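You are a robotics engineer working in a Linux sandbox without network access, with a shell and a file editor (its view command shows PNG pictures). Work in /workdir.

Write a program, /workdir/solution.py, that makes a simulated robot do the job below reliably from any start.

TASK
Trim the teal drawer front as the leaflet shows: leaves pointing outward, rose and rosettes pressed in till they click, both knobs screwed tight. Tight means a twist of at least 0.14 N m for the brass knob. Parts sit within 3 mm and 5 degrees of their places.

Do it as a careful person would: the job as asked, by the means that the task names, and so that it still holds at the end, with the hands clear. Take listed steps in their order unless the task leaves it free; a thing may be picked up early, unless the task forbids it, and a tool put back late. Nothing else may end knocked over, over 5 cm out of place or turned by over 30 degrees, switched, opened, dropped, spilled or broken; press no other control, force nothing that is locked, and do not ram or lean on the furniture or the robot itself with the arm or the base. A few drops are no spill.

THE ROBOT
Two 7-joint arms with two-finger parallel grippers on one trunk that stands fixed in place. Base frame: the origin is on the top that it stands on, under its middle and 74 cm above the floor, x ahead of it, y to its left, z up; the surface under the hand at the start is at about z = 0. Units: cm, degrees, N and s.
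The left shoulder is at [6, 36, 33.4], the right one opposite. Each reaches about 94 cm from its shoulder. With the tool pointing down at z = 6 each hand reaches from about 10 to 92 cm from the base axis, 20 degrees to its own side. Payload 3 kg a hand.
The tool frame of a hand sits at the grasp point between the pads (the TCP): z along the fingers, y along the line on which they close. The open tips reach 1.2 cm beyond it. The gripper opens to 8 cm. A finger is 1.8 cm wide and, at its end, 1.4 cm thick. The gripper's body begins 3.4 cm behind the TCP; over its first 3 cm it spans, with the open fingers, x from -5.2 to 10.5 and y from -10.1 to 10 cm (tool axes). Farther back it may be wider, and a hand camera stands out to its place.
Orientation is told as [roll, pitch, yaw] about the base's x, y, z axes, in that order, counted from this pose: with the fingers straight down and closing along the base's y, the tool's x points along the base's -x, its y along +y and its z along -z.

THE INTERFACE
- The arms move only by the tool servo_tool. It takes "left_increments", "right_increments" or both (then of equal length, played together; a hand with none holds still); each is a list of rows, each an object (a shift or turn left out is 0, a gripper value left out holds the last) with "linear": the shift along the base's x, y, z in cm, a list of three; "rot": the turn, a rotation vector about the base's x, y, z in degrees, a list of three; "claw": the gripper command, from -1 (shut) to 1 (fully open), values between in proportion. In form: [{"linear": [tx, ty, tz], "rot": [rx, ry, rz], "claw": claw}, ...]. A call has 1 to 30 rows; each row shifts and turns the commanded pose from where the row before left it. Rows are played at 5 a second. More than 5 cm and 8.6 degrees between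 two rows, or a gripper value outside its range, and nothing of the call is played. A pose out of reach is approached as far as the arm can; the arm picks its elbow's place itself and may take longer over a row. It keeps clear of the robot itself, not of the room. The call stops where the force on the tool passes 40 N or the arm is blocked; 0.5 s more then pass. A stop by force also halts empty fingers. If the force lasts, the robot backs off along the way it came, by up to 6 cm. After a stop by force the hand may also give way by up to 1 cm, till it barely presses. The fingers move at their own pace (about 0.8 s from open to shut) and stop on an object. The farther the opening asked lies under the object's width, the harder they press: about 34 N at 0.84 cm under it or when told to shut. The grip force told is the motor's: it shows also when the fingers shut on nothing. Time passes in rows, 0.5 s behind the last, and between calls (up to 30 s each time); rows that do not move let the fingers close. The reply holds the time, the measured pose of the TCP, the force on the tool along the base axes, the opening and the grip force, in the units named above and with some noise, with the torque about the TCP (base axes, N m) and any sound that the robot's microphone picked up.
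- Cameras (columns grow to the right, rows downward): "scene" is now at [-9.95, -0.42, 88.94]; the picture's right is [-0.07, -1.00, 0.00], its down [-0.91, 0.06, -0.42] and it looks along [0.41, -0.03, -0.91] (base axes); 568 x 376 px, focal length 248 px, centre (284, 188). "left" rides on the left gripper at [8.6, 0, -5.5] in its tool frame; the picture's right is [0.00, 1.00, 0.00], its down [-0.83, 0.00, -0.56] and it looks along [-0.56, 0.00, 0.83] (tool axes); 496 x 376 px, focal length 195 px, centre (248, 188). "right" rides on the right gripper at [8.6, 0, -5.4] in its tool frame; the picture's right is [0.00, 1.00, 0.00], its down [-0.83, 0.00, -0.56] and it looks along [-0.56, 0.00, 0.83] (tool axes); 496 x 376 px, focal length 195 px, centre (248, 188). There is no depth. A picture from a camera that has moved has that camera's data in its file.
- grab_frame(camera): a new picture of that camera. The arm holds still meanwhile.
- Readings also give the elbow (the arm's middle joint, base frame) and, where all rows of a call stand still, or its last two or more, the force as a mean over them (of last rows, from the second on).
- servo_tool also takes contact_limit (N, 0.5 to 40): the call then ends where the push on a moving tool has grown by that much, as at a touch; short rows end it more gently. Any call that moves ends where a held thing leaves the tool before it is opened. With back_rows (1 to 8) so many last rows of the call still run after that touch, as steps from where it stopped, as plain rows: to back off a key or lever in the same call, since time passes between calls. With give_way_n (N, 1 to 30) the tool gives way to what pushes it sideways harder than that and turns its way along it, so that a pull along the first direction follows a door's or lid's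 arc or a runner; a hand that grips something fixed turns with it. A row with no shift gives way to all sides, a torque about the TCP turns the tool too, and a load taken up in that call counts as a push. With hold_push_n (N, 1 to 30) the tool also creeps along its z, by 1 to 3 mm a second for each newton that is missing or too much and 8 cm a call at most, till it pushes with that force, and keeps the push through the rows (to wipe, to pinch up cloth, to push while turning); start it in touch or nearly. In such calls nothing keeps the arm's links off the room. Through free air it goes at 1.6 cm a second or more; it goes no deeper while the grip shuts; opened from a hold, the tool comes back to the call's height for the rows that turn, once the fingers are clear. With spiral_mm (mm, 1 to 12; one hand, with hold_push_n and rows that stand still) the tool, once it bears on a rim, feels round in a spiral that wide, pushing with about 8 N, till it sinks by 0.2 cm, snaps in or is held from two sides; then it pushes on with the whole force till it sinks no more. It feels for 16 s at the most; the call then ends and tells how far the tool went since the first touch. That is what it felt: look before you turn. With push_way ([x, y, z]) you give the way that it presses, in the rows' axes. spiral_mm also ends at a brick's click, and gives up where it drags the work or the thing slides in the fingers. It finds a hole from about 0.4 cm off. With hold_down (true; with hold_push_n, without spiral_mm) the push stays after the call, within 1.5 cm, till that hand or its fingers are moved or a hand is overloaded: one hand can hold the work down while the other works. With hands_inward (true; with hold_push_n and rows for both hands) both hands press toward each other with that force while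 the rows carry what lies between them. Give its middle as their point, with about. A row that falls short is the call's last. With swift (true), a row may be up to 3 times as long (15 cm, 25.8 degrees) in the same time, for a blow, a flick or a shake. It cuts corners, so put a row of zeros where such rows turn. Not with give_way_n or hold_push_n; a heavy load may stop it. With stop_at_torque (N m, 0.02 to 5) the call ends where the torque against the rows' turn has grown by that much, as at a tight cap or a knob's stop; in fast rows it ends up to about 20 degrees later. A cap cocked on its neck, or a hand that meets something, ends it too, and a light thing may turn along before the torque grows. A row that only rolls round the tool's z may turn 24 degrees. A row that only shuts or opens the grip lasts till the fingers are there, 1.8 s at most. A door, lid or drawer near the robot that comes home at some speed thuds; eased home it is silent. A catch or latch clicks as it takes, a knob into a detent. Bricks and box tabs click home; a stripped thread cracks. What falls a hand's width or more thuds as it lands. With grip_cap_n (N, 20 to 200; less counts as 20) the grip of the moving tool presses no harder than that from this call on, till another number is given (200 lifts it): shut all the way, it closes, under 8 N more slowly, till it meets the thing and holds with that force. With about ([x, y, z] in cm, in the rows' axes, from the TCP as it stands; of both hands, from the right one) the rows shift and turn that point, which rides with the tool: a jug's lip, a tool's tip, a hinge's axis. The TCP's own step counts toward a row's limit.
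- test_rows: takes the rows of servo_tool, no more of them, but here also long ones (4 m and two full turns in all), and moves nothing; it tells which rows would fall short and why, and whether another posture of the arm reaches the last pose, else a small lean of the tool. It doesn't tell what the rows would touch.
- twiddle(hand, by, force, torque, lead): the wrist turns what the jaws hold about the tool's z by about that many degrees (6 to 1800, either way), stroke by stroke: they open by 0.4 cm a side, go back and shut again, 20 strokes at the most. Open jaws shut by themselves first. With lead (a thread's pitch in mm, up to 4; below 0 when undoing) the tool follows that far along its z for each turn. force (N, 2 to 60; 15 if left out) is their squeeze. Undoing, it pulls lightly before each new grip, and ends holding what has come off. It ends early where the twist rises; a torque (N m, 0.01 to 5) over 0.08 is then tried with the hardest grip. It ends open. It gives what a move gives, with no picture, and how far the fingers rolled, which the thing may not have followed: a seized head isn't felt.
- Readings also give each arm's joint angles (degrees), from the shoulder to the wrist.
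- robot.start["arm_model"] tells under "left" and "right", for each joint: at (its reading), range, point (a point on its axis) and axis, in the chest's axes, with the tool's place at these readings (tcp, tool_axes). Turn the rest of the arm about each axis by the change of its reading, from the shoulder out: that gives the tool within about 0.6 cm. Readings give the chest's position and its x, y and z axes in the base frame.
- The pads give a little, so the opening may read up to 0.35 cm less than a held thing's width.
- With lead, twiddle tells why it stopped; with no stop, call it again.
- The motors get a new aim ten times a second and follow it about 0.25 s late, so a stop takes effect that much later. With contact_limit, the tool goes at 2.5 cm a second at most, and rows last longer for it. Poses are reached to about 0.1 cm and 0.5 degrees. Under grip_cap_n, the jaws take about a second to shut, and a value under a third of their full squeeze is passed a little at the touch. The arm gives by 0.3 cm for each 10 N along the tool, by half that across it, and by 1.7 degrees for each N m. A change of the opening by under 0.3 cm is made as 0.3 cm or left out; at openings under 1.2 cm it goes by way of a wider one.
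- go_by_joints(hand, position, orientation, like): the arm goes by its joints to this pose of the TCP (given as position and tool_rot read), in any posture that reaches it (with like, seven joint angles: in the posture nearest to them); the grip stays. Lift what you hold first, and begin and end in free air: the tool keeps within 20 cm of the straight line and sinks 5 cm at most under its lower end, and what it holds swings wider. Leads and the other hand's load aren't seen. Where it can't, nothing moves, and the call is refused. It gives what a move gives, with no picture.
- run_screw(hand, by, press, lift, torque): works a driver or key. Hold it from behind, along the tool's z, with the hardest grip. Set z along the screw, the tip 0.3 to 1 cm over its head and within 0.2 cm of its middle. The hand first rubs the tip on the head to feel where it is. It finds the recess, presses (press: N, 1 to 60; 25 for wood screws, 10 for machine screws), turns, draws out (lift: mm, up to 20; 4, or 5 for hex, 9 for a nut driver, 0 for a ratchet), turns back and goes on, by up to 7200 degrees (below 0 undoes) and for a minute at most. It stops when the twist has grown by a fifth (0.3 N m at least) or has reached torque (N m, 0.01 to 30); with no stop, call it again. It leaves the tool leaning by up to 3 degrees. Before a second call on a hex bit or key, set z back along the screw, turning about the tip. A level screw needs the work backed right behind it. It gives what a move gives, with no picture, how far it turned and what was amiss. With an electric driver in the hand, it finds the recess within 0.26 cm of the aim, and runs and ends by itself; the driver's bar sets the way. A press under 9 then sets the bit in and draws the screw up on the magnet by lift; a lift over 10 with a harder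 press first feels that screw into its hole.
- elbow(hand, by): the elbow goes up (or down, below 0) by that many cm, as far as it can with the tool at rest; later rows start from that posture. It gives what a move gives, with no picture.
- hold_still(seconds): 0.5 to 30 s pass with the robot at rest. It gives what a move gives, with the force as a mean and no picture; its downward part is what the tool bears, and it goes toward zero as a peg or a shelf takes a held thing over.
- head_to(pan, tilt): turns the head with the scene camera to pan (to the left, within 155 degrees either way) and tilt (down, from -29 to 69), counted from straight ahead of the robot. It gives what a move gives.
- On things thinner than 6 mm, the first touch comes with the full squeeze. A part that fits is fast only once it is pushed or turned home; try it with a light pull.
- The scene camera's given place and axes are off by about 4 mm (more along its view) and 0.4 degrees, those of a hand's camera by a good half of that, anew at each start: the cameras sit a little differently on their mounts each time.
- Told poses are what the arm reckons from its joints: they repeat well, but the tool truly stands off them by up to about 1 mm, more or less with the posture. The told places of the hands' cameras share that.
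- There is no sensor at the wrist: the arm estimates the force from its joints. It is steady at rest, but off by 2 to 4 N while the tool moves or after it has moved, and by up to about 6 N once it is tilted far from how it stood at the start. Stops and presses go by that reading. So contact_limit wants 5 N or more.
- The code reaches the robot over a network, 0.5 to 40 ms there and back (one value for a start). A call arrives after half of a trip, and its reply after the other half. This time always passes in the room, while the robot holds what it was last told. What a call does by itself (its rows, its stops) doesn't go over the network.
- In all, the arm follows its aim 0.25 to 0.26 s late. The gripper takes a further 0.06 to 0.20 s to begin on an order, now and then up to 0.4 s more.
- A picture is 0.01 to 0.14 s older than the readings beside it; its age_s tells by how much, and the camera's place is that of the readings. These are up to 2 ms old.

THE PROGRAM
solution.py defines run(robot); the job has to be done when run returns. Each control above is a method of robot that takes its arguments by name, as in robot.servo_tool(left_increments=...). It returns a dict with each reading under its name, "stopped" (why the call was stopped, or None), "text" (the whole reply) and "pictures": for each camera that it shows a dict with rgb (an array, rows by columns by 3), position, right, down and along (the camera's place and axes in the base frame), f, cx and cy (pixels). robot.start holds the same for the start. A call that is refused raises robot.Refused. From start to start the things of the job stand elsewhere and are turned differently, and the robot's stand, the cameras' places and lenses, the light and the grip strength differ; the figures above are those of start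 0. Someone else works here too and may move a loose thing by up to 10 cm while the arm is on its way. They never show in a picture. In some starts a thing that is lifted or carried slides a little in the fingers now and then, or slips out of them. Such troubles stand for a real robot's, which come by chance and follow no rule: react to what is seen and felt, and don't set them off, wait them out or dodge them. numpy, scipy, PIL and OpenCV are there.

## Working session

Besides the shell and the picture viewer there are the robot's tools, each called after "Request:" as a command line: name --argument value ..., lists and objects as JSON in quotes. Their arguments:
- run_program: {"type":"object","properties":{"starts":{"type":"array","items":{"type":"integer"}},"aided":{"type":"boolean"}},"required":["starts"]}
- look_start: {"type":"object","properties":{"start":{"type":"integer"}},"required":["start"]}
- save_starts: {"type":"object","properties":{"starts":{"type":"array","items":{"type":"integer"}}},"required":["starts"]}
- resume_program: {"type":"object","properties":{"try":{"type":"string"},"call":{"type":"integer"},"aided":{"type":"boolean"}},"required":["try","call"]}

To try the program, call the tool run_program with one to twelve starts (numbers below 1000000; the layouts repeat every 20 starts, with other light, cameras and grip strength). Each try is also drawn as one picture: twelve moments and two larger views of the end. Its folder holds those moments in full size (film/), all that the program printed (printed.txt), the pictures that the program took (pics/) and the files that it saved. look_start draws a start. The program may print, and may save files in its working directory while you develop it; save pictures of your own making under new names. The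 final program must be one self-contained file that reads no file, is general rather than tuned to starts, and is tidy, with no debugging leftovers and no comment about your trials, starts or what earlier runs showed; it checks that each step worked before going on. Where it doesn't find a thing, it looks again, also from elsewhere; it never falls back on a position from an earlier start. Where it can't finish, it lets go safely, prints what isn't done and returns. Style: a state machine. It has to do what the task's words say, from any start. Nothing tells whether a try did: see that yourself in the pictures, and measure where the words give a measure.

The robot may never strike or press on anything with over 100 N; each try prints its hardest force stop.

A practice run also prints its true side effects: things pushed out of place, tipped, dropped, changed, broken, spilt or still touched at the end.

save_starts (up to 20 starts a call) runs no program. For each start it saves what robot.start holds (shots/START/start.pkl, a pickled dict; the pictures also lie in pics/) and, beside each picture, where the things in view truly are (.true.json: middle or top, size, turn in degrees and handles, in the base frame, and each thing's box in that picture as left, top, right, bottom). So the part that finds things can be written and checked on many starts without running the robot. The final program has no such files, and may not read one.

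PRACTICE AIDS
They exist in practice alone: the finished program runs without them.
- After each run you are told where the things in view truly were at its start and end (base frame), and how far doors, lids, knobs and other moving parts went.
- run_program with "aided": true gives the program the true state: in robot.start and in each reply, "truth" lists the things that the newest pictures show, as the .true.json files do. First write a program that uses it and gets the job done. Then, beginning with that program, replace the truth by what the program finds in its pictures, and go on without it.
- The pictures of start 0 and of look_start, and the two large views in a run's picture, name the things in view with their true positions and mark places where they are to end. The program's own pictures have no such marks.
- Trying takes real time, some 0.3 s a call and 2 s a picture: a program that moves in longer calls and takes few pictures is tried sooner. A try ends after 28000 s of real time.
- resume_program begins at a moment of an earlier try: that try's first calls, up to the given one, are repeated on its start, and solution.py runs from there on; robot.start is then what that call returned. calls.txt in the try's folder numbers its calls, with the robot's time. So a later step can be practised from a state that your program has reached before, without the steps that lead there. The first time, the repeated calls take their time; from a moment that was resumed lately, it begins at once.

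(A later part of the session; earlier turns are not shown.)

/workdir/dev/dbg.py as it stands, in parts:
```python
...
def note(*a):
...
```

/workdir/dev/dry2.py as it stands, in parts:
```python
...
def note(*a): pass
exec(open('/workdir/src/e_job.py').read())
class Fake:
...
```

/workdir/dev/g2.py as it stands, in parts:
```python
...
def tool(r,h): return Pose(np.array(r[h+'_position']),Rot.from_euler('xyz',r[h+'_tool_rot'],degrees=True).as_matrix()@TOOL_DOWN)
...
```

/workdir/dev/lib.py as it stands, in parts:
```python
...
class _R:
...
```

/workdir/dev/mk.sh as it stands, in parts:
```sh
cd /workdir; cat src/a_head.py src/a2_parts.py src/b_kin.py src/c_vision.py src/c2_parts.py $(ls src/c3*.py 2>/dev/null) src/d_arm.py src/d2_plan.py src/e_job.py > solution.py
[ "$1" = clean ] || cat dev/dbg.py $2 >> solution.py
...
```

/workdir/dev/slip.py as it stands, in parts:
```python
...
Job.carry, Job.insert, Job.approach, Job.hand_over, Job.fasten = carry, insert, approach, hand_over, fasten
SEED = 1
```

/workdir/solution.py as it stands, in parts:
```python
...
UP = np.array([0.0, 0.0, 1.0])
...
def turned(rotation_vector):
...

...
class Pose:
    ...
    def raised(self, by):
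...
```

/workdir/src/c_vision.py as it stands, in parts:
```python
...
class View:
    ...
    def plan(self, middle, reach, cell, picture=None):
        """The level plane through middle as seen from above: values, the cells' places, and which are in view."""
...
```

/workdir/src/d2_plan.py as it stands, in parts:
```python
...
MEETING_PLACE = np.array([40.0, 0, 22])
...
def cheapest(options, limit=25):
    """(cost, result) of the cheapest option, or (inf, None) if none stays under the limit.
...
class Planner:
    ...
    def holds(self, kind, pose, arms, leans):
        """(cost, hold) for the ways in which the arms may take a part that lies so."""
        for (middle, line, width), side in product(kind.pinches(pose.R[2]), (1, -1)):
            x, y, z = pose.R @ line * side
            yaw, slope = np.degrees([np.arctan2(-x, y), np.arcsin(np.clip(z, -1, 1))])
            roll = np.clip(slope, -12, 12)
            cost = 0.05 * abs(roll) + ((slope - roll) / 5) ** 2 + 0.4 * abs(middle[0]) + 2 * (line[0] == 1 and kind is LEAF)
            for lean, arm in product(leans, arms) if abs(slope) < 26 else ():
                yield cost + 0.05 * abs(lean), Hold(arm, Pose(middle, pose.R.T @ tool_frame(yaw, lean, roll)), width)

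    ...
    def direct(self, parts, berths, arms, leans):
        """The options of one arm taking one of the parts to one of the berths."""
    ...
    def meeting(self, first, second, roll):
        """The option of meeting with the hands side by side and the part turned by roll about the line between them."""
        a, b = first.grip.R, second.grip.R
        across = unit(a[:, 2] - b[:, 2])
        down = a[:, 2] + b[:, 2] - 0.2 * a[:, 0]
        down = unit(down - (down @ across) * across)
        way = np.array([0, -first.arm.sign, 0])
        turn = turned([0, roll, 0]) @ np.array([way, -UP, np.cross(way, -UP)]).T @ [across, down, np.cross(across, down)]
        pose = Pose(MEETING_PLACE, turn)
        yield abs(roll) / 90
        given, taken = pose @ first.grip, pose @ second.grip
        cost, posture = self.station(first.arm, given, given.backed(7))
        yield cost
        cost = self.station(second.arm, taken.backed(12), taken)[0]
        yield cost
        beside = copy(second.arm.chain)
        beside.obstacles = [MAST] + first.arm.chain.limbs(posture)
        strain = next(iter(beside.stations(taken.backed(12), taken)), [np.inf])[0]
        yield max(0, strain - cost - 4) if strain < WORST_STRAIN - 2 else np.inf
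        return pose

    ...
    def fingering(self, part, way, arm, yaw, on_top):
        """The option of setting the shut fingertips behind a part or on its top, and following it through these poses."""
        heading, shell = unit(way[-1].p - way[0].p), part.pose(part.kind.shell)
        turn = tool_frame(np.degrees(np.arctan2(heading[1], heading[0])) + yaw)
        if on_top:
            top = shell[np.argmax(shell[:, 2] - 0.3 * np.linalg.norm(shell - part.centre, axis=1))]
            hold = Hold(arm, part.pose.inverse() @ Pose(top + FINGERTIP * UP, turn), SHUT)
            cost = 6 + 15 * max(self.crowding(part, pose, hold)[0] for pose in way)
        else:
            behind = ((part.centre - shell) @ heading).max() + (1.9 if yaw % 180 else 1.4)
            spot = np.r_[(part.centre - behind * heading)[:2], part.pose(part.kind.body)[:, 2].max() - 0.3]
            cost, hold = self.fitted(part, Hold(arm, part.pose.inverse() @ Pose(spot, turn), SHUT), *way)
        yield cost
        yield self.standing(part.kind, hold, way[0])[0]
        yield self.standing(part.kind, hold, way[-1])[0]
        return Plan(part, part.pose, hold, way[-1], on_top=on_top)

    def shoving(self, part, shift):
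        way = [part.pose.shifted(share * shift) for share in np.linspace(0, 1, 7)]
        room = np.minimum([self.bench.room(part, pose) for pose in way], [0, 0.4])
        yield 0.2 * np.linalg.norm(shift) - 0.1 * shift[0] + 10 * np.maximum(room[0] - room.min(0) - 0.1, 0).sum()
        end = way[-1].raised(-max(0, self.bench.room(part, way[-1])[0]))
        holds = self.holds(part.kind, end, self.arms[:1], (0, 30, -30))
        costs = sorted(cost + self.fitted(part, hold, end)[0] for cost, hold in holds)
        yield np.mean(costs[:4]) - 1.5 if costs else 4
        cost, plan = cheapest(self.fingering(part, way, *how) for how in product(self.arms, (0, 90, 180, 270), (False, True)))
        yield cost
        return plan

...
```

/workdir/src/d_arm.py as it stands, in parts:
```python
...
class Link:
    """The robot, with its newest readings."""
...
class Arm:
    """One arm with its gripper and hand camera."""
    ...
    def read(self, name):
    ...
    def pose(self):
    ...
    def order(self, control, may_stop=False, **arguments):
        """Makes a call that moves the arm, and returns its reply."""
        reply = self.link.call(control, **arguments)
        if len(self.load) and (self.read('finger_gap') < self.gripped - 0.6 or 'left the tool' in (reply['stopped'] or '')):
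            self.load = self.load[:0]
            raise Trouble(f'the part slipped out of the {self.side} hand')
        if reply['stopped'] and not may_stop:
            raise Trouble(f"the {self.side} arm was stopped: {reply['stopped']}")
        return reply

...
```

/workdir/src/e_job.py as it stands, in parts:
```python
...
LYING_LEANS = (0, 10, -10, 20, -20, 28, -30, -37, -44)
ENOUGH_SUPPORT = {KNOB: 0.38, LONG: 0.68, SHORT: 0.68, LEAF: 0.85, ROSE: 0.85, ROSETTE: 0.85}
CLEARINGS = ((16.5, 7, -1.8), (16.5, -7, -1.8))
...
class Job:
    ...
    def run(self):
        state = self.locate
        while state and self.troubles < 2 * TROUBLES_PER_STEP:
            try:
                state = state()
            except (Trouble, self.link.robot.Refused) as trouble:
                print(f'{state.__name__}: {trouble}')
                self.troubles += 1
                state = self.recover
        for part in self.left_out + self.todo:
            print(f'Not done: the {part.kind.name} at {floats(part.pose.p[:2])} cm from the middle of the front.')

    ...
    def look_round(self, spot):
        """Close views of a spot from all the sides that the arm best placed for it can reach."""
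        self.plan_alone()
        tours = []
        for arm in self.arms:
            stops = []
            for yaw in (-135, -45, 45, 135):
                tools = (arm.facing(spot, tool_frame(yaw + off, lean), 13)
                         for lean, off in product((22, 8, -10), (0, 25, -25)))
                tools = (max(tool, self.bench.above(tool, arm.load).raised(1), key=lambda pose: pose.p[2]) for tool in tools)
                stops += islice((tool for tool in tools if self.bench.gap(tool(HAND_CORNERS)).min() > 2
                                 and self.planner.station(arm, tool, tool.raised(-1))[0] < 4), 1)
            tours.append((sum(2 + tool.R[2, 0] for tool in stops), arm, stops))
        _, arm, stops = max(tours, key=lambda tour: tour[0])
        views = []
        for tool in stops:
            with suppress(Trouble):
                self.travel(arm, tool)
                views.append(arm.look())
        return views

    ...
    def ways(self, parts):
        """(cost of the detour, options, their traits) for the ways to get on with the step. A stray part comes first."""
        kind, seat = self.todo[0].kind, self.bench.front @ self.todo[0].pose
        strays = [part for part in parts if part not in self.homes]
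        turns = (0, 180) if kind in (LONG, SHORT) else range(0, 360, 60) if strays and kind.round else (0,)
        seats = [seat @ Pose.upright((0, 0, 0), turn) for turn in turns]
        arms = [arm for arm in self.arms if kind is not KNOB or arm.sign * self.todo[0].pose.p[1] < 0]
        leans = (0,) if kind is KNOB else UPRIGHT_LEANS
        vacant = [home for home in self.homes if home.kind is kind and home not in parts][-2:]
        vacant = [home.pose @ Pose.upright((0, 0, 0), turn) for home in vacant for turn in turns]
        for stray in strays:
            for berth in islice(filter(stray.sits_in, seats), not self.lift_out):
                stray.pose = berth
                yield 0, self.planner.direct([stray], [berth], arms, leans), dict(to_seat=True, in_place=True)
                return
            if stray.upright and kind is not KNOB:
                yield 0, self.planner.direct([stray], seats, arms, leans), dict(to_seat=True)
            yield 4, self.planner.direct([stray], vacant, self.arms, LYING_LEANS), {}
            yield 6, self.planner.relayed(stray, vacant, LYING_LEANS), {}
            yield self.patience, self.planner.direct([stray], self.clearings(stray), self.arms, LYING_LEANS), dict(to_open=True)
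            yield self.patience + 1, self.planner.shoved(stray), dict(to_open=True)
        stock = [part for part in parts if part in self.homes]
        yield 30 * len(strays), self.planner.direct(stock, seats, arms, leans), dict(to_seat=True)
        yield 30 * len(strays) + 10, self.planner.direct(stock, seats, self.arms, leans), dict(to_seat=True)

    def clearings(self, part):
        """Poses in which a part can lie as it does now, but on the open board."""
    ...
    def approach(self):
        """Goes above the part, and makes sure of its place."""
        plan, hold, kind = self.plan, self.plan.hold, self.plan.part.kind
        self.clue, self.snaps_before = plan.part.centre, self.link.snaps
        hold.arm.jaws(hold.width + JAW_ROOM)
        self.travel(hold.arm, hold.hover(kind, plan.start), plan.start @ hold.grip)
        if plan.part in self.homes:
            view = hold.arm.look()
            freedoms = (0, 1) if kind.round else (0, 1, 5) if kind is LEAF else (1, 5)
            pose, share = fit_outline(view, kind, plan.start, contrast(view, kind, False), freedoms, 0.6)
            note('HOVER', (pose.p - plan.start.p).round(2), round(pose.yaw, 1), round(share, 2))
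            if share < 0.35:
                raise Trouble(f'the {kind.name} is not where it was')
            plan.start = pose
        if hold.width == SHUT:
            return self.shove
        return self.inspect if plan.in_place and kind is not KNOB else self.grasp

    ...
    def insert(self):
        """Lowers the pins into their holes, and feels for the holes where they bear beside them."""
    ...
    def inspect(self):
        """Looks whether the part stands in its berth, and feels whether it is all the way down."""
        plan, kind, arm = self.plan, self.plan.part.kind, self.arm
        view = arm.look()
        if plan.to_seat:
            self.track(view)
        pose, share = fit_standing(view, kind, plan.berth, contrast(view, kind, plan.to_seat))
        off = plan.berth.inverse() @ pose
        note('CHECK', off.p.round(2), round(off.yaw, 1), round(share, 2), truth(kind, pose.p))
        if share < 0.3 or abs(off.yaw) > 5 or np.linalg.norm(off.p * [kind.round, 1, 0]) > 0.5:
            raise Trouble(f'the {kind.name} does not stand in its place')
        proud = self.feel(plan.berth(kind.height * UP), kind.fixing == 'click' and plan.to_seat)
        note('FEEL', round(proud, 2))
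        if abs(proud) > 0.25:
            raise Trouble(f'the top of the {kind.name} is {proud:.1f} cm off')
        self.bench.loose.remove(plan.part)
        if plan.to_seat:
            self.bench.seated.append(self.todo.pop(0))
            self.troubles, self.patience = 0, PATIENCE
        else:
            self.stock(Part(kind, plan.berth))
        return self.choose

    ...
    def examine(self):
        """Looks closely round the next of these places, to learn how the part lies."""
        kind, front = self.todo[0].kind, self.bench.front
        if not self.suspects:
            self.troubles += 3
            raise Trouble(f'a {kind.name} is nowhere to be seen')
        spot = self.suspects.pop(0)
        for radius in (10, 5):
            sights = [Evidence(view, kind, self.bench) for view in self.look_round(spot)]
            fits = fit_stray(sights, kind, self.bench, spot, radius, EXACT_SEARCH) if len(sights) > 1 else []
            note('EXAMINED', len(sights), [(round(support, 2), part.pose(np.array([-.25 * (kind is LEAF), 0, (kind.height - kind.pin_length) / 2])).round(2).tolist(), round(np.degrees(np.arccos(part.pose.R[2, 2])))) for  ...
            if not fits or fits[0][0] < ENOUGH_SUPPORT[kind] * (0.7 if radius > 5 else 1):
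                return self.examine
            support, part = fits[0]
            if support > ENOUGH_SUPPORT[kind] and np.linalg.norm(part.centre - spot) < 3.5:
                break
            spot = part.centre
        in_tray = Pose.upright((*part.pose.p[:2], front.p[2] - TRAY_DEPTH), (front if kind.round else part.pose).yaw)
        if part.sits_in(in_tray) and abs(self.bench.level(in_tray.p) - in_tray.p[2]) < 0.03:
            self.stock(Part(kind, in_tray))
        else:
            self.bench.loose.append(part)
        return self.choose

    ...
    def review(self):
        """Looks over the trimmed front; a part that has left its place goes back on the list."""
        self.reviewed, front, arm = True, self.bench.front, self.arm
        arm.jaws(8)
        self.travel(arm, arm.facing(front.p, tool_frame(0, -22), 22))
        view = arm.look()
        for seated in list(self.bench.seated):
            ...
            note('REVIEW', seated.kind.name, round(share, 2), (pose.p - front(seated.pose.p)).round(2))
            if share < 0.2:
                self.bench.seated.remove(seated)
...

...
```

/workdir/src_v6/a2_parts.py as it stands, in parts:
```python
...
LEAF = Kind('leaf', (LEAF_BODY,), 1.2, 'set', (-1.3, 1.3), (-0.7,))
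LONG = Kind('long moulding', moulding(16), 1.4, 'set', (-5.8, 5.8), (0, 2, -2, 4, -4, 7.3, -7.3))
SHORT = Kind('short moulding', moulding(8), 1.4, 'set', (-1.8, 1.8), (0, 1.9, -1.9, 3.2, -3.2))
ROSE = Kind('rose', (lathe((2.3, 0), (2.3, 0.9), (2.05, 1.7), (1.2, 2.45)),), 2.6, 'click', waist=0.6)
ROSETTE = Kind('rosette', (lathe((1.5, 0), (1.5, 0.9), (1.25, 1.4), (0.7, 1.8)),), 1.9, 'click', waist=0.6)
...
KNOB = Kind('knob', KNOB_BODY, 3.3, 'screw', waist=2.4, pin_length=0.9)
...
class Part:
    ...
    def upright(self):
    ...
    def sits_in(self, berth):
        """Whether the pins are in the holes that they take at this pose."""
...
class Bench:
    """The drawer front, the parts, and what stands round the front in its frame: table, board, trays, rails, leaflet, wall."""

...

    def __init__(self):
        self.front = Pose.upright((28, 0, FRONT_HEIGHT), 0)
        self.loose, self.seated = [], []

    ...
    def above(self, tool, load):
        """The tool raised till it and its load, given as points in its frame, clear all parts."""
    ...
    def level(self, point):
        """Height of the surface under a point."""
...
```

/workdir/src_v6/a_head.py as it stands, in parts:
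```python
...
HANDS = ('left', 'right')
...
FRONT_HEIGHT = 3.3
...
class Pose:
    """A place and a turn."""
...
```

```bash
cd /workdir && python3 - <<'E'
def sub(f, a, b):
    s=open(f).read(); assert s.count(a)==1, (f,a,s.count(a)); open(f,'w').write(s.replace(a,b))
J='src/e_job.py'
sub(J, '''ENOUGH_SUPPORT =''', '''ENOUGH_OUTLINE = {KNOB: 0.35, LONG: 0.6, SHORT: 0.45, LEAF: 0.55, ROSE: 0.45, ROSETTE: 0.4}
ENOUGH_SUPPORT =''')
sub(J, 'if share < 0.35:', 'if share < ENOUGH_OUTLINE[kind]:')
sub(J, '''        if share < 0.3 or abs(off.yaw) > 5 or np.linalg.norm(off.p * [kind.round, 1, 0]) > 0.5:
''', '''        play = 0.25 if plan.to_seat and not kind.round else 0.5
        if share < ENOUGH_OUTLINE[kind] or abs(off.yaw) > 5 or np.linalg.norm(off.p * [kind.round, 1, 0]) > play:
''')
sub(J, 'if share < 0.2:', 'if share < ENOUGH_OUTLINE[seated.kind]:')
sub(J, '''        if part.sits_in(in_tray) and abs(self.bench.level(in_tray.p) - in_tray.p[2]) < 0.03:
''', '''        if part.sits_in(in_tray) and all(abs(self.bench.level(pin) - pin[2]) < 0.03 for pin in in_tray(kind.pin_roots)):
''')
sub(J, 'except (Trouble, self.link.robot.Refused) as trouble:', 'except (Trouble, ValueError, cv2.error, self.link.robot.Refused) as trouble:')
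sub('src/a2_parts.py', '''        self.front = Pose.upright((28, 0, FRONT_HEIGHT), 0)
''', '''        self.front = Pose.upright((200, 0, FRONT_HEIGHT), 0)  # out of reach, till it is found
''')
E
python3 - <<'E'
import sys; sys.path.insert(0,'/workdir/dev')
from lib import *
for n in (0,3,7):
    b=Bench(); l=Link(__import__('lib')._R(n)); print([Arm(l,s,b).rest_posture.round() for s in HANDS])
    b.front=Pose.upright((28,0,3.3),0); print([Arm(l,s,b).rest_posture.round() for s in HANDS])
E
awk 'length>120{print FILENAME": "FNR": "length}' src/*.py
```

```text
[array([-12., -47.,  -0., 132.,  -0.,  95., -12.]), array([-12., -47.,  -0., 132.,  -0.,  95., -12.])]
[array([-12., -47.,  -0., 132.,  -0.,  95., -12.]), array([-12., -47.,  -0., 132.,  -0.,  95., -12.])]
[array([-12., -47.,  -0., 132.,   0.,  95., -12.]), array([-12., -47.,  -0., 132.,  -0.,  95., -12.])]
[array([-12., -47.,  -0., 132.,   0.,  95., -12.]), array([-12., -47.,  -0., 132.,  -0.,  95., -12.])]
[array([-12., -47.,  -0., 132.,  -0.,  95., -12.]), array([-12., -47.,   0., 132.,  -0.,  95., -12.])]
[array([-12., -47.,  -0., 132.,  -0.,  95., -12.]), array([-12., -47.,   0., 132.,  -0.,  95., -12.])]
src/a2_parts.py: 128: 127
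src/d2_plan.py: 90: 124
src/d2_plan.py: 160: 121
src/d2_plan.py: 203: 122
src/d2_plan.py: 227: 126
src/d_arm.py: 67: 124
src/e_job.py: 109: 125
src/e_job.py: 212: 121
src/e_job.py: 230: 128
src/e_job.py: 491: 291
```

```bash
cd /workdir && python3 - <<'E'
def sub(f, a, b):
    s=open(f).read(); assert s.count(a)==1, (f,a,s.count(a)); open(f,'w').write(s.replace(a,b))
J='src/e_job.py'; P='src/d2_plan.py'
sub('src/a2_parts.py', '"""The drawer front, the parts, and what stands round the front in its frame: table, board, trays, rails, leaflet, wall."""',
    '"""The drawer front, the parts, and in the front\'s frame the table, board, trays, rails, leaflet and wall."""')
sub(P, '''            cost = 0.05 * abs(roll) + ((slope - roll) / 5) ** 2 + 0.4 * abs(middle[0]) + 2 * (line[0] == 1 and kind is LEAF)
''', '''            cost = 0.05 * abs(roll) + ((slope - roll) / 5) ** 2 + 0.4 * abs(middle[0])
            cost += 2 * (line[0] == 1 and kind is LEAF)
''')
sub(P, '"""The option of meeting with the hands side by side and the part turned by roll about the line between them."""',
       '"""The option of meeting with the hands side by side, the part turned by roll about the line between them."""')
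sub(P, '"""The option of setting the shut fingertips behind a part or on its top, and following it through these poses."""',
       '"""The option of setting the shut fingertips behind a part or on its top, and moving it along this way."""')
sub(P, '''        cost, plan = cheapest(self.fingering(part, way, *how) for how in product(self.arms, (0, 90, 180, 270), (False, True)))
''', '''        manners = product(self.arms, (0, 90, 180, 270), (False, True))
        cost, plan = cheapest(self.fingering(part, way, *manner) for manner in manners)
''')
sub('src/d_arm.py', '''        if len(self.load) and (self.read('finger_gap') < self.gripped - 0.6 or 'left the tool' in (reply['stopped'] or '')):
''', '''        empty = self.read('finger_gap') < self.gripped - 0.6 or 'left the tool' in (reply['stopped'] or '')
        if len(self.load) and empty:
''')
sub(J, '''                tools = (max(tool, self.bench.above(tool, arm.load).raised(1), key=lambda pose: pose.p[2]) for tool in tools)
''', '''                tools = (tool.raised(max(0, self.bench.above(tool, arm.load).p[2] + 1 - tool.p[2])) for tool in tools)
''')
sub(J, '"""(cost of the detour, options, their traits) for the ways to get on with the step. A stray part comes first."""',
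       '"""(cost of the detour, options, their traits) for the ways to get on with the step; strays come first."""')
sub(J, '''            yield self.patience, self.planner.direct([stray], self.clearings(stray), self.arms, LYING_LEANS), dict(to_open=True)
''', '''            lay_down = self.planner.direct([stray], self.clearings(stray), self.arms, LYING_LEANS)
            yield self.patience, lay_down, dict(to_open=True)
''')
open('dev/mk.sh','w').write('''cd /workdir; cat src/{a_head,a2_parts,b_kin,c_vision,c2_parts,c3_lying,d_arm,d2_plan,e_job}.py > solution.py
if [ "$1" = clean ]; then sed -i '/^ *note(/d' solution.py; else cat dev/dbg.py $2 >> solution.py; fi
python3 -c "import ast;ast.parse(open('/workdir/solution.py').read())"
''')
sub('dev/slip.py','SEED = 1','SEED = 2')
E
bash dev/mk.sh clean; awk 'length>120' solution.py; grep -n "note\|truth" solution.py; grep -n -B3 -A1 "^# -----" solution.py | cut -c1-100; wc -l solution.py
python3 - <<'E'
import ast,re
s=open('/workdir/solution.py').read(); t=ast.parse(s)
names=[n.name for n in ast.walk(t) if isinstance(n,(ast.FunctionDef,ast.ClassDef))]+[x.id for n in t.body if isinstance(n,ast.Assign) for x in n.targets if isinstance(x,ast.Name)]+[a.asname or a.name for n in t.body if isinstance(n,(ast.Import,ast.ImportFrom)) for a in n.names]
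print([n for n in names if len(re.findall(r'\b'+n+r'\b',s))<2])
for f in ast.walk(t):
    if isinstance(f,ast.FunctionDef):
        st={n.id for n in ast.walk(f) if isinstance(n,ast.Name) and isinstance(n.ctx,ast.Store)}|{a.arg for a in f.args.args}
        ld={n.id for n in ast.walk(f) if isinstance(n,ast.Name) and isinstance(n.ctx,ast.Load)}
        if st-ld-{'_','self'}: print(f.name, st-ld-{'_','self'})
E
```

```text
        turn = turned([0, roll, 0]) @ np.array([way, -UP, np.cross(way, -UP)]).T @ [across, down, np.cross(across, down)]
3:Lengths are in cm, angles in degrees, forces in N; places are in the robot's base frame unless noted.
1567:        """Shuts the jaws on the part, and notes how it then sits between them."""
99-        return self.shifted(-by * self.R[:, 2])
100-
101-
102:# ---------------------------------------------------------------- the parts and their places
103-
--
277-            enter, leave = np.minimum(low / local, high / local).max(-1), np.maximum(low / local
278-            nearest = np.where((0 < enter) & (enter < leave), np.minimum(nearest, enter), neares
279-        return eye + nearest[..., None] * rays
280:# ---------------------------------------------------------------- the arm's model
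281-
--
400-        return sorted(found, key=lambda station: station[0])
401-
402-
403:# ---------------------------------------------------------------- seeing
404-
--
657-    return parts
658-
659-
660:# ---------------------------------------------------------------- finding a stray part that lie
661-
--
819-    return [(scores[i], Part(kind, Pose(centres[i] - turns[i] @ middle, turns[i]))) for i in np.
820-
821-
822:# ---------------------------------------------------------------- moving
823-
--
1041-            self.travel(self.rest, self.rest)
1042-
1043-
1044:# ---------------------------------------------------------------- planning
1045-
--
1280-            yield self.shoving(part, length * spin(heading)[:, 0])
1281-
1282-
1283:# ---------------------------------------------------------------- the job
1284-
1800 solution.py
['__call__', '__matmul__', '__post_init__']
```

```bash
cd /workdir && printf '\n\n' >> src/a2_parts.py && python3 - <<'E'
def sub(f, a, b):
    s=open(f).read(); assert s.count(a)==1, (f,a,s.count(a)); open(f,'w').write(s.replace(a,b))
sub('src/d2_plan.py','''        turn = turned([0, roll, 0]) @ np.array([way, -UP, np.cross(way, -UP)]).T @ [across, down, np.cross(across, down)]
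        pose = Pose(MEETING_PLACE, turn)
''','''        level = np.array([way, -UP, np.cross(way, -UP)]).T @ [across, down, np.cross(across, down)]
        pose = Pose(MEETING_PLACE, turned([0, roll, 0]) @ level)
''')
E
bash dev/mk.sh clean; awk 'length>120' solution.py; cp solution.py dev/clean_v7.py; bash dev/mkx.sh dev/slip.py
```

```text
(no output)
```

Request:
run_program --starts '[32,34,37,38,21,23,24,26,29,30]' --aided true

```text
start 32: the program ran to its end; ended at 1699 s after 997 calls; force stops 0; side effects: none; picture: runs/029_start32/film.png
truly, at the start (base frame, cm): long beaded moulding middle [33.5, 36.0, 3.0], turned 0.0 degrees; long beaded moulding middle [33.5, 31.0, 3.0], turned 0.0 degrees; short beaded moulding middle [29.5, 26.0, 3.0], turned 0.0 degrees; short beaded moulding middle [29.5, 21.0, 3.0], turned 0.0 degrees; cast leaf middle [40.3, 26.0, 2.9], turned 0.0 degrees; cast leaf middle [40.3, 21.0, 2.9], turned 0.0 degrees; small cast rosette middle [25.5, -26.5, 3.3], turned -90.0 degrees; small cast rosette middle [25.5, -33.5, 3.3], turned -90.0 degrees; small cast rosette middle [25.5, -40.5, 3.3], turned -90.0 degrees; small cast rosette middle [33.0, -26.5, 3.3], turned -90.0 degrees; large cast rose middle [33.0, -33.5, 3.6], turned -90.0 degrees; brass knob middle [40.5, -26.5, 3.9], turned -90.0 degrees; brass knob middle [40.5, -33.5, 3.9], turned -90.0 degrees; drawer front leaflet middle [66.0, -2.5, 13.3], turned -90.0 degrees; trim carrying board middle [37.5, -2.5, 1.4], turned -90.0 degrees; drawer front middle [31.0, -2.5, 2.4], turned -90.0 degrees
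truly, at the end (base frame, cm): long beaded moulding middle [36.9, -2.5, 3.6], turned -90.0 degrees; long beaded moulding middle [25.0, -2.6, 3.6], turned -90.0 degrees; short beaded moulding middle [30.9, -12.6, 3.6], turned 179.0 degrees; short beaded moulding middle [31.0, 7.4, 3.6], turned 0.0 degrees; cast leaf middle [31.0, 2.9, 3.5], turned 90.0 degrees; cast leaf middle [30.9, -8.0, 3.5], turned -90.0 degrees; small cast rosette middle [24.9, 7.4, 3.9], turned -89.0 degrees; small cast rosette middle [36.9, 7.4, 3.9], turned -90.0 degrees; small cast rosette middle [36.9, -12.6, 3.9], turned -90.0 degrees; small cast rosette middle [24.9, -12.6, 3.9], turned -90.0 degrees; large cast rose middle [30.9, -2.6, 4.2], turned -103.0 degrees; brass knob middle [40.5, -26.4, 3.9], turned -99.0 degrees; brass knob middle [33.0, 17.6, 3.8], turned -112.0 degrees
carry: dev drop
carry: dev drop
carry: dev drop
carry: dev drop
carry: dev drop
carry: dev drop
carry: dev drop
carry: dev drop
carry: dev drop

start 34: the program ran to its end; ended at 1711 s after 934 calls; force stops 0; side effects: none; picture: runs/029_start34/film.png
truly, at the start (base frame, cm): long beaded moulding middle [33.5, 36.0, 3.0], turned 0.0 degrees; long beaded moulding middle [33.5, 31.0, 3.0], turned 0.0 degrees; short beaded moulding middle [29.5, 26.0, 3.0], turned 0.0 degrees; short beaded moulding middle [29.5, 21.0, 3.0], turned 0.0 degrees; cast leaf middle [40.4, 26.0, 2.9], turned 0.0 degrees; cast leaf middle [40.4, 21.0, 2.9], turned 0.0 degrees; small cast rosette middle [25.5, -26.5, 3.3], turned -90.0 degrees; small cast rosette middle [25.5, -33.5, 3.3], turned -90.0 degrees; small cast rosette middle [25.5, -40.5, 3.3], turned -90.0 degrees; small cast rosette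 middle [33.0, -26.5, 3.3], turned -90.0 degrees; large cast rose middle [33.0, -33.5, 3.6], turned -90.0 degrees; brass knob middle [40.5, -26.5, 3.9], turned -90.0 degrees; brass knob middle [40.5, -33.5, 3.9], turned -90.0 degrees; drawer front leaflet middle [66.0, -2.5, 13.3], turned -90.0 degrees; trim carrying board middle [37.5, -2.5, 1.4], turned -90.0 degrees; drawer front middle [31.0, -2.5, 2.4], turned -90.0 degrees
truly, at the end (base frame, cm): long beaded moulding middle [37.0, -2.5, 3.6], turned -90.0 degrees; long beaded moulding middle [25.0, -2.4, 3.6], turned -90.0 degrees; short beaded moulding middle [31.0, 7.6, 3.6], turned 0.0 degrees; short beaded moulding middle [30.9, -12.4, 3.6], turned -180.0 degrees; cast leaf middle [31.0, 3.0, 3.5], turned 89.0 degrees; cast leaf middle [31.0, -7.9, 3.5], turned -90.0 degrees; small cast rosette middle [25.0, 7.6, 3.9], turned -89.0 degrees; small cast rosette middle [37.0, 7.6, 3.9], turned -51.0 degrees; small cast rosette middle [36.9, -12.4, 3.9], turned -90.0 degrees; small cast rosette middle [24.9, -12.4, 3.9], turned -90.0 degrees; large cast rose middle [30.9, -2.4, 4.2], turned -160.0 degrees; brass knob middle [30.9, -17.6, 5.1], turned -89.0 degrees; brass knob middle [40.4, -33.4, 3.9], turned 56.0 degrees
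carry: dev drop
carry: dev drop
carry: the part slipped out of the left hand
carry: dev drop
carry: dev drop
carry: dev drop
carry: dev drop
carry: dev drop

start 37: the program ran to its end; ended at 5444 s after 2841 calls; force stops 0; side effects: none; picture: runs/029_start37/film.png
truly, at the start (base frame, cm): long beaded moulding middle [28.5, 36.0, 3.0], turned 0.0 degrees; long beaded moulding middle [28.5, 31.0, 3.0], turned 0.0 degrees; short beaded moulding middle [24.5, 26.0, 3.0], turned 0.0 degrees; short beaded moulding middle [24.5, 21.0, 3.0], turned 0.0 degrees; cast leaf middle [35.3, 26.0, 2.9], turned 0.0 degrees; cast leaf middle [35.3, 21.0, 2.9], turned 0.0 degrees; small cast rosette middle [20.5, -26.5, 3.3], turned -90.0 degrees; small cast rosette middle [20.5, -33.5, 3.3], turned -90.0 degrees; small cast rosette middle [28.0, -26.5, 3.3], turned -90.0 degrees; large cast rose middle [28.0, -33.5, 3.6], turned -90.0 degrees; brass knob middle [35.5, -26.5, 3.9], turned -90.0 degrees; brass knob middle [35.5, -33.5, 3.9], turned -90.0 degrees; drawer front leaflet middle [61.0, -2.5, 13.3], turned -90.0 degrees
truly, at the end (base frame, cm): long beaded moulding middle [20.0, -2.6, 3.6], turned -90.0 degrees; long beaded moulding middle [32.0, -2.6, 3.6], turned -90.0 degrees; short beaded moulding middle [26.0, 7.5, 3.6], turned 0.0 degrees; short beaded moulding middle [26.1, -12.6, 3.6], turned 0.0 degrees; cast leaf middle [26.1, -8.0, 3.5], turned -90.0 degrees; cast leaf middle [26.0, 2.9, 3.5], turned 91.0 degrees; small cast rosette middle [20.1, -12.6, 3.9], turned -90.0 degrees; small cast rosette middle [32.0, 7.5, 3.9], turned -90.0 degrees; small cast rosette middle [32.1, -12.5, 3.9], turned -90.0 degrees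; small cast rosette middle [-3.0, -26.2, 1.3], turned -140.0 degrees; large cast rose middle [26.1, -2.6, 4.2], turned -90.0 degrees; brass knob middle [50.3, -8.5, 2.2], turned -129.0 degrees; brass knob middle [35.4, -26.4, 3.9], turned -105.0 degrees
carry: dev drop
carry: dev drop
grasp: the fingers met something above the leaf
carry: dev drop
grasp: the fingers missed the rosette
grasp: the fingers missed the rosette
grasp: the fingers missed the rosette
grasp: the fingers missed the rosette
grasp: the fingers missed the rosette
grasp: the fingers missed the rosette
grasp: the fingers missed the rosette
grasp: the fingers missed the rosette
grasp: the fingers missed the rosette
carry: dev drop
carry: dev drop
carry: dev drop
carry: dev drop
grasp: the fingers missed the knob
grasp: the fingers missed the knob
grasp: the fingers missed the knob
grasp: the fingers missed the knob
grasp: the fingers missed the knob
grasp: the fingers missed the knob
examine: a knob is nowhere to be seen
carry: dev drop
Not done: the rosette at [-6.0, 10.0] cm from the middle of the front.
Not done: the knob at [0.0, -15.2] cm from the middle of the front.

start 38: the program ran to its end; ended at 1979 s after 1082 calls; force stops 0; side effects: none; picture: runs/029_start38/film.png
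truly, at the start (base frame, cm): long beaded moulding middle [28.5, 36.0, 3.0], turned 0.0 degrees; long beaded moulding middle [28.5, 31.0, 3.0], turned 0.0 degrees; short beaded moulding middle [24.5, 26.0, 3.0], turned 0.0 degrees; short beaded moulding middle [24.5, 21.0, 3.0], turned 0.0 degrees; cast leaf middle [35.3, 26.0, 2.9], turned 0.0 degrees; cast leaf middle [35.3, 21.0, 2.9], turned 0.0 degrees; small cast rosette middle [20.5, -26.5, 3.3], turned -90.0 degrees; small cast rosette middle [20.5, -33.5, 3.3], turned -90.0 degrees; small cast rosette middle [28.0, -26.5, 3.3], turned -90.0 degrees; large cast rose middle [28.0, -33.5, 3.6], turned -90.0 degrees; brass knob middle [35.5, -26.5, 3.9], turned -90.0 degrees; brass knob middle [35.5, -33.5, 3.9], turned -90.0 degrees; drawer front leaflet middle [61.0, -2.5, 13.3], turned -90.0 degrees; trim carrying board middle [32.5, -2.5, 1.4], turned -90.0 degrees; drawer front middle [26.0, -2.5, 2.4], turned -90.0 degrees
truly, at the end (base frame, cm): long beaded moulding middle [32.0, -2.6, 3.6], turned -90.0 degrees; long beaded moulding middle [20.0, -2.5, 3.6], turned -90.0 degrees; short beaded moulding middle [26.0, 7.5, 3.6], turned 0.0 degrees; short beaded moulding middle [26.0, -12.5, 3.6], turned 1.0 degrees; cast leaf middle [26.0, 2.9, 3.5], turned 90.0 degrees; cast leaf middle [26.0, -8.0, 3.5], turned -91.0 degrees; small cast rosette middle [20.0, -12.5, 3.9], turned -90.0 degrees; small cast rosette middle [32.0, 7.4, 3.9], turned -90.0 degrees; small cast rosette middle [32.0, -12.6, 3.9], turned -90.0 degrees; small cast rosette middle [20.0, 7.5, 3.9], turned -81.0 degrees; large cast rose middle [26.0, -2.5, 4.2], turned -151.0 degrees; brass knob middle [35.4, -26.5, 3.9],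 turned -125.0 degrees; brass knob middle [26.1, 12.7, 5.1], turned -90.0 degrees
carry: dev drop
carry: dev drop
carry: dev drop
carry: dev drop
grasp: the left arm falls short of [ 20. -34.   7.]
carry: dev drop
carry: dev drop
carry: dev drop
carry: dev drop
grasp: the fingers missed the knob

start 21: the program ran to its end; ended at 2626 s after 1397 calls; force stops 0; side effects: none; picture: runs/029_start21/film.png
truly, at the start (base frame, cm): long beaded moulding middle [28.5, 31.0, 3.0], turned 0.0 degrees; long beaded moulding middle [28.5, 26.0, 3.0], turned 0.0 degrees; short beaded moulding middle [24.5, 21.0, 3.0], turned 0.0 degrees; short beaded moulding middle [24.5, 16.0, 3.0], turned 0.0 degrees; cast leaf middle [35.3, 21.0, 2.9], turned 0.0 degrees; cast leaf middle [35.3, 16.0, 2.9], turned 0.0 degrees; small cast rosette middle [20.5, -31.5, 3.3], turned -90.0 degrees; small cast rosette middle [28.0, -31.5, 3.3], turned -90.0 degrees; large cast rose middle [28.0, -38.5, 3.6], turned -90.0 degrees; brass knob middle [35.5, -31.5, 3.9], turned -90.0 degrees; brass knob middle [35.5, -38.5, 3.9], turned -90.0 degrees; drawer front leaflet middle [61.0, -7.5, 13.3], turned -90.0 degrees; trim carrying board middle [32.5, -7.5, 1.4], turned -90.0 degrees
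truly, at the end (base frame, cm): long beaded moulding middle [19.9, -7.4, 3.6], turned -90.0 degrees; long beaded moulding middle [32.0, -7.4, 3.6], turned -90.0 degrees; short beaded moulding middle [25.9, 2.6, 3.6], turned -180.0 degrees; short beaded moulding middle [25.9, -17.4, 3.6], turned -180.0 degrees; cast leaf middle [25.9, -2.0, 3.5], turned 90.0 degrees; cast leaf middle [26.0, -12.9, 3.5], turned -90.0 degrees; small cast rosette middle [20.0, -17.5, 3.9], turned 70.0 degrees; small cast rosette middle [32.0, -17.4, 3.9], turned -90.0 degrees; small cast rosette middle [31.9, 2.6, 3.9], turned -89.0 degrees; small cast rosette middle [19.9, 2.5, 3.9], turned -86.0 degrees; large cast rose middle [26.0, -7.4, 4.2], turned 156.0 degrees; brass knob middle [26.0, -22.6, 5.1], turned -90.0 degrees; brass knob middle [29.0, -9.4, 4.6], turned -34.0 degrees
carry: dev drop
carry: dev drop
carry: dev drop
carry: dev drop
carry: dev drop
carry: dev drop
carry: dev drop
examine: a knob is nowhere to be seen
examine: a knob is nowhere to be seen
grasp: the fingers missed the knob
examine: a knob is nowhere to be seen
Not done: the knob at [0.0, 15.2] cm from the middle of the front.

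start 23: the program ran to its end; ended at 2021 s after 1132 calls; force stops 0; side effects: none; picture: runs/029_start23/film.png
truly, at the start (base frame, cm): long beaded moulding middle [28.5, 41.0, 3.0], turned 0.0 degrees; long beaded moulding middle [28.5, 36.0, 3.0], turned 0.0 degrees; short beaded moulding middle [24.5, 31.0, 3.0], turned 0.0 degrees; short beaded moulding middle [24.5, 26.0, 3.0], turned 0.0 degrees; cast leaf middle [35.3, 31.0, 2.9], turned 0.0 degrees; cast leaf middle [35.3, 26.0, 2.9], turned 0.0 degrees; small cast rosette middle [20.5, -21.5, 3.3], turned -90.0 degrees; small cast rosette middle [20.5, -28.5, 3.3], turned -90.0 degrees; small cast rosette middle [20.5, -35.5, 3.3], turned -90.0 degrees; small cast rosette middle [28.0, -21.5, 3.3], turned -90.0 degrees; large cast rose middle [28.0, -28.5, 3.6], turned -90.0 degrees; brass knob middle [35.5, -21.5, 3.9], turned -90.0 degrees; brass knob middle [35.5, -28.5, 3.9], turned -90.0 degrees; drawer front leaflet middle [61.4, 1.4, 13.3], turned -91.0 degrees; trim carrying board middle [32.5, 2.5, 1.4], turned -90.0 degrees; drawer front middle [26.0, 2.5, 2.4], turned -90.0 degrees
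truly, at the end (base frame, cm): long beaded moulding middle [32.0, 2.5, 3.6], turned -90.0 degrees; long beaded moulding middle [20.0, 2.6, 3.6], turned 90.0 degrees; short beaded moulding middle [25.9, 12.5, 3.6], turned -180.0 degrees; short beaded moulding middle [25.9, -7.5, 3.6], turned 0.0 degrees; cast leaf middle [25.9, 8.0, 3.5], turned 90.0 degrees; cast leaf middle [25.9, -2.9, 3.5], turned -90.0 degrees; small cast rosette middle [19.9, -7.4, 3.9], turned -57.0 degrees; small cast rosette middle [31.9, 12.6, 3.9], turned -94.0 degrees; small cast rosette middle [31.9, -7.4, 3.9], turned -89.0 degrees; small cast rosette middle [19.9, 12.6, 3.9], turned -90.0 degrees; large cast rose middle [25.9, 2.6, 4.2], turned -102.0 degrees; brass knob middle [28.7, -4.7, 4.6], turned -72.0 degrees; brass knob middle [35.5, -28.5, 3.9], turned -90.0 degrees
carry: dev drop
carry: dev drop
carry: dev drop
carry: dev drop
carry: dev drop
carry: dev drop
carry: dev drop
inspect: the top of the short moulding is 2.9 cm off
carry: dev drop
carry: dev drop
carry: dev drop

start 24: the program ran to its end; ended at 4688 s after 2324 calls; force stops 0; side effects: none; picture: runs/029_start24/film.png
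truly, at the start (base frame, cm): long beaded moulding middle [33.5, 46.0, 3.0], turned 0.0 degrees; long beaded moulding middle [33.5, 41.0, 3.0], turned 0.0 degrees; short beaded moulding middle [29.5, 36.0, 3.0], turned 0.0 degrees; short beaded moulding middle [29.5, 31.0, 3.0], turned 0.0 degrees; cast leaf middle [40.3, 36.0, 2.9], turned 0.0 degrees; cast leaf middle [40.3, 31.0, 2.9], turned 0.0 degrees; small cast rosette middle [25.5, -16.5, 3.3], turned -90.0 degrees; small cast rosette middle [25.5, -23.5, 3.3], turned -90.0 degrees; small cast rosette middle [25.5, -30.5, 3.3], turned -90.0 degrees; small cast rosette middle [33.0, -16.5, 3.3], turned -90.0 degrees; large cast rose middle [33.0, -23.5, 3.6], turned -90.0 degrees; brass knob middle [40.5, -16.5, 3.9], turned -90.0 degrees; brass knob middle [40.5, -23.5, 3.9], turned -90.0 degrees; drawer front leaflet middle [66.0, 7.5, 13.3], turned -90.0 degrees; trim carrying board middle [37.5, 7.5, 1.4], turned -90.0 degrees; drawer front middle [31.0, 7.5, 2.4], turned -90.0 degrees
truly, at the end (base frame, cm): long beaded moulding middle [25.1, 7.4, 3.6], turned 90.0 degrees; long beaded moulding middle [37.1, 7.4, 3.6], turned 90.0 degrees; short beaded moulding middle [31.1, 17.4, 3.6], turned 0.0 degrees; short beaded moulding middle [31.1, -2.6, 3.6], turned 0.0 degrees; cast leaf middle [31.1, 12.9, 3.5], turned 90.0 degrees; cast leaf middle [31.1, 1.9, 3.5], turned -90.0 degrees; small cast rosette middle [25.1, -2.6, 3.9], turned -90.0 degrees; small cast rosette middle [37.1, 17.4, 3.9], turned 93.0 degrees; small cast rosette middle [37.1, -2.6, 3.9], turned -90.0 degrees; small cast rosette middle [5.1, 25.1, 1.4], turned -175.0 degrees; large cast rose middle [31.1, 7.4, 4.2], turned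 -90.0 degrees; brass knob middle [40.6, -16.4, 3.9], turned -124.0 degrees; brass knob middle [29.9, 28.4, 3.7], turned 137.0 degrees
carry: dev drop
inspect: the leaf does not stand in its place
carry: dev drop
carry: dev drop
grasp: the fingers missed the rosette
grasp: the fingers missed the rosette
grasp: the fingers missed the rosette
grasp: the fingers missed the rosette
grasp: the fingers missed the rosette
grasp: the fingers missed the rosette
grasp: the fingers missed the rosette
grasp: the fingers missed the rosette
grasp: the fingers missed the rosette
carry: dev drop
carry: dev drop
carry: dev drop
carry: dev drop
carry: dev drop
carry: dev drop
Not done: the rosette at [-6.0, 10.0] cm from the middle of the front.

start 26: the program ran to its end; ended at 1520 s after 863 calls; force stops 1, the hardest at 40 N; side effects: none; picture: runs/029_start26/film.png
truly, at the start (base frame, cm): long beaded moulding middle [33.5, 31.0, 3.0], turned 0.0 degrees; long beaded moulding middle [33.5, 26.0, 3.0], turned 0.0 degrees; short beaded moulding middle [29.5, 21.0, 3.0], turned 0.0 degrees; short beaded moulding middle [29.5, 16.0, 3.0], turned 0.0 degrees; cast leaf middle [40.3, 21.0, 2.9], turned 0.0 degrees; cast leaf middle [40.3, 16.0, 2.9], turned 0.0 degrees; small cast rosette middle [25.5, -31.5, 3.3], turned -90.0 degrees; small cast rosette middle [25.5, -38.5, 3.3], turned -90.0 degrees; small cast rosette middle [33.0, -31.5, 3.3], turned -90.0 degrees; large cast rose middle [33.0, -38.5, 3.6], turned -90.0 degrees; brass knob middle [40.5, -31.5, 3.9], turned -90.0 degrees; brass knob middle [40.5, -38.5, 3.9], turned -90.0 degrees; drawer front leaflet middle [66.0, -7.5, 13.3], turned -90.0 degrees; trim carrying board middle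 [37.5, -7.5, 1.4], turned -90.0 degrees
truly, at the end (base frame, cm): long beaded moulding middle [24.9, -7.5, 3.6], turned 90.0 degrees; long beaded moulding middle [37.0, -7.6, 3.6], turned 90.0 degrees; short beaded moulding middle [30.9, -17.6, 3.6], turned 1.0 degrees; short beaded moulding middle [31.0, 2.5, 3.6], turned -1.0 degrees; cast leaf middle [30.9, -13.0, 3.5], turned -90.0 degrees; cast leaf middle [30.9, -2.1, 3.5], turned 91.0 degrees; small cast rosette middle [24.9, -17.6, 3.9], turned -91.0 degrees; small cast rosette middle [36.9, -17.6, 3.9], turned -129.0 degrees; small cast rosette middle [36.9, 2.4, 3.9], turned -90.0 degrees; small cast rosette middle [24.9, 2.4, 3.9], turned -90.0 degrees; large cast rose middle [30.9, -7.6, 4.2], turned -145.0 degrees; brass knob middle [40.6, -31.6, 3.9], turned 122.0 degrees; brass knob middle [38.7, -27.3, 3.7], turned -121.0 degrees
lift: the part slipped out of the left hand
carry: dev drop
inspect: the leaf does not stand in its place
carry: dev drop
carry: dev drop
carry: dev drop
inspect: the long moulding does not stand in its place
carry: dev drop
carry: dev drop

start 29: the program ran to its end; ended at 1615 s after 905 calls; force stops 0; side effects: none; picture: runs/029_start29/film.png
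truly, at the start (base frame, cm): long beaded moulding middle [33.5, 46.0, 3.0], turned 0.0 degrees; long beaded moulding middle [33.5, 41.0, 3.0], turned 0.0 degrees; short beaded moulding middle [29.5, 36.0, 3.0], turned 0.0 degrees; short beaded moulding middle [29.5, 31.0, 3.0], turned 0.0 degrees; cast leaf middle [40.3, 36.0, 2.9], turned 0.0 degrees; cast leaf middle [40.3, 31.0, 2.9], turned 0.0 degrees; small cast rosette middle [25.5, -16.5, 3.3], turned -90.0 degrees; small cast rosette middle [25.5, -23.5, 3.3], turned -90.0 degrees; small cast rosette middle [25.5, -30.5, 3.3], turned -90.0 degrees; small cast rosette middle [33.0, -16.5, 3.3], turned -90.0 degrees; large cast rose middle [33.0, -23.5, 3.6], turned -90.0 degrees; brass knob middle [40.5, -16.5, 3.9], turned -90.0 degrees; brass knob middle [40.5, -23.5, 3.9], turned -90.0 degrees; drawer front leaflet middle [66.0, 7.5, 13.3], turned -90.0 degrees
truly, at the end (base frame, cm): long beaded moulding middle [24.9, 7.4, 3.6], turned 90.0 degrees; long beaded moulding middle [36.9, 7.4, 3.6], turned -90.0 degrees; short beaded moulding middle [30.9, 17.4, 3.6], turned 1.0 degrees; short beaded moulding middle [31.0, -2.6, 3.6], turned -180.0 degrees; cast leaf middle [31.0, 12.8, 3.5], turned 90.0 degrees; cast leaf middle [30.9, 2.0, 3.5], turned -90.0 degrees; small cast rosette middle [36.9, 17.4, 3.9], turned 15.0 degrees; small cast rosette middle [24.9, -2.6, 3.9], turned -90.0 degrees; small cast rosette middle [36.9, -2.6, 3.9], turned -90.0 degrees; small cast rosette middle [24.9, 17.4, 3.9], turned -90.0 degrees; large cast rose middle [30.9, 7.4, 4.2], turned -90.0 degrees; brass knob middle [40.6, -16.5, 3.9], turned -151.0 degrees; brass knob middle [33.4, 1.4, 4.9], turned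 -89.0 degrees
carry: dev drop
carry: dev drop
carry: dev drop
carry: dev drop
carry: dev drop
carry: dev drop
carry: dev drop
carry: dev drop

start 30: the program ran to its end; ended at 1503 s after 844 calls; force stops 0; side effects: none; picture: runs/029_start30/film.png
truly, at the start (base frame, cm): long beaded moulding middle [33.5, 41.0, 3.0], turned 0.0 degrees; long beaded moulding middle [33.5, 36.0, 3.0], turned 0.0 degrees; short beaded moulding middle [29.5, 31.0, 3.0], turned 0.0 degrees; short beaded moulding middle [29.5, 26.0, 3.0], turned 0.0 degrees; cast leaf middle [40.3, 31.0, 2.9], turned 0.0 degrees; cast leaf middle [40.3, 26.0, 2.9], turned 0.0 degrees; small cast rosette middle [25.5, -21.5, 3.3], turned -90.0 degrees; small cast rosette middle [25.5, -28.5, 3.3], turned -90.0 degrees; small cast rosette middle [25.5, -35.5, 3.3], turned -90.0 degrees; small cast rosette middle [33.0, -21.5, 3.3], turned -90.0 degrees; large cast rose middle [33.0, -28.5, 3.6], turned -90.0 degrees; brass knob middle [40.5, -21.5, 3.9], turned -90.0 degrees; brass knob middle [40.5, -28.5, 3.9], turned -90.0 degrees; drawer front leaflet middle [66.0, 2.5, 13.3], turned -90.0 degrees; trim carrying board middle [37.5, 2.5, 1.4], turned -90.0 degrees
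truly, at the end (base frame, cm): long beaded moulding middle [36.9, 2.6, 3.6], turned -90.0 degrees; long beaded moulding middle [24.9, 2.6, 3.6], turned 90.0 degrees; short beaded moulding middle [30.9, -7.4, 3.6], turned 0.0 degrees; short beaded moulding middle [31.0, 12.6, 3.6], turned 180.0 degrees; cast leaf middle [30.9, 8.0, 3.5], turned 90.0 degrees; cast leaf middle [30.9, -2.8, 3.5], turned -90.0 degrees; small cast rosette middle [36.9, 12.6, 3.9], turned -116.0 degrees; small cast rosette middle [24.9, 12.6, 3.9], turned -90.0 degrees; small cast rosette middle [36.9, -7.4, 3.9], turned -90.0 degrees; small cast rosette middle [24.9, -7.4, 3.9], turned -163.0 degrees; large cast rose middle [30.9, 2.6, 4.2], turned 82.0 degrees; brass knob middle [40.5, -28.5, 3.9], turned 79.0 degrees; brass knob middle [30.9, -12.6, 5.1], turned -90.0 degrees
carry: dev drop
carry: dev drop
carry: dev drop
carry: dev drop
carry: dev drop
carry: dev drop
```

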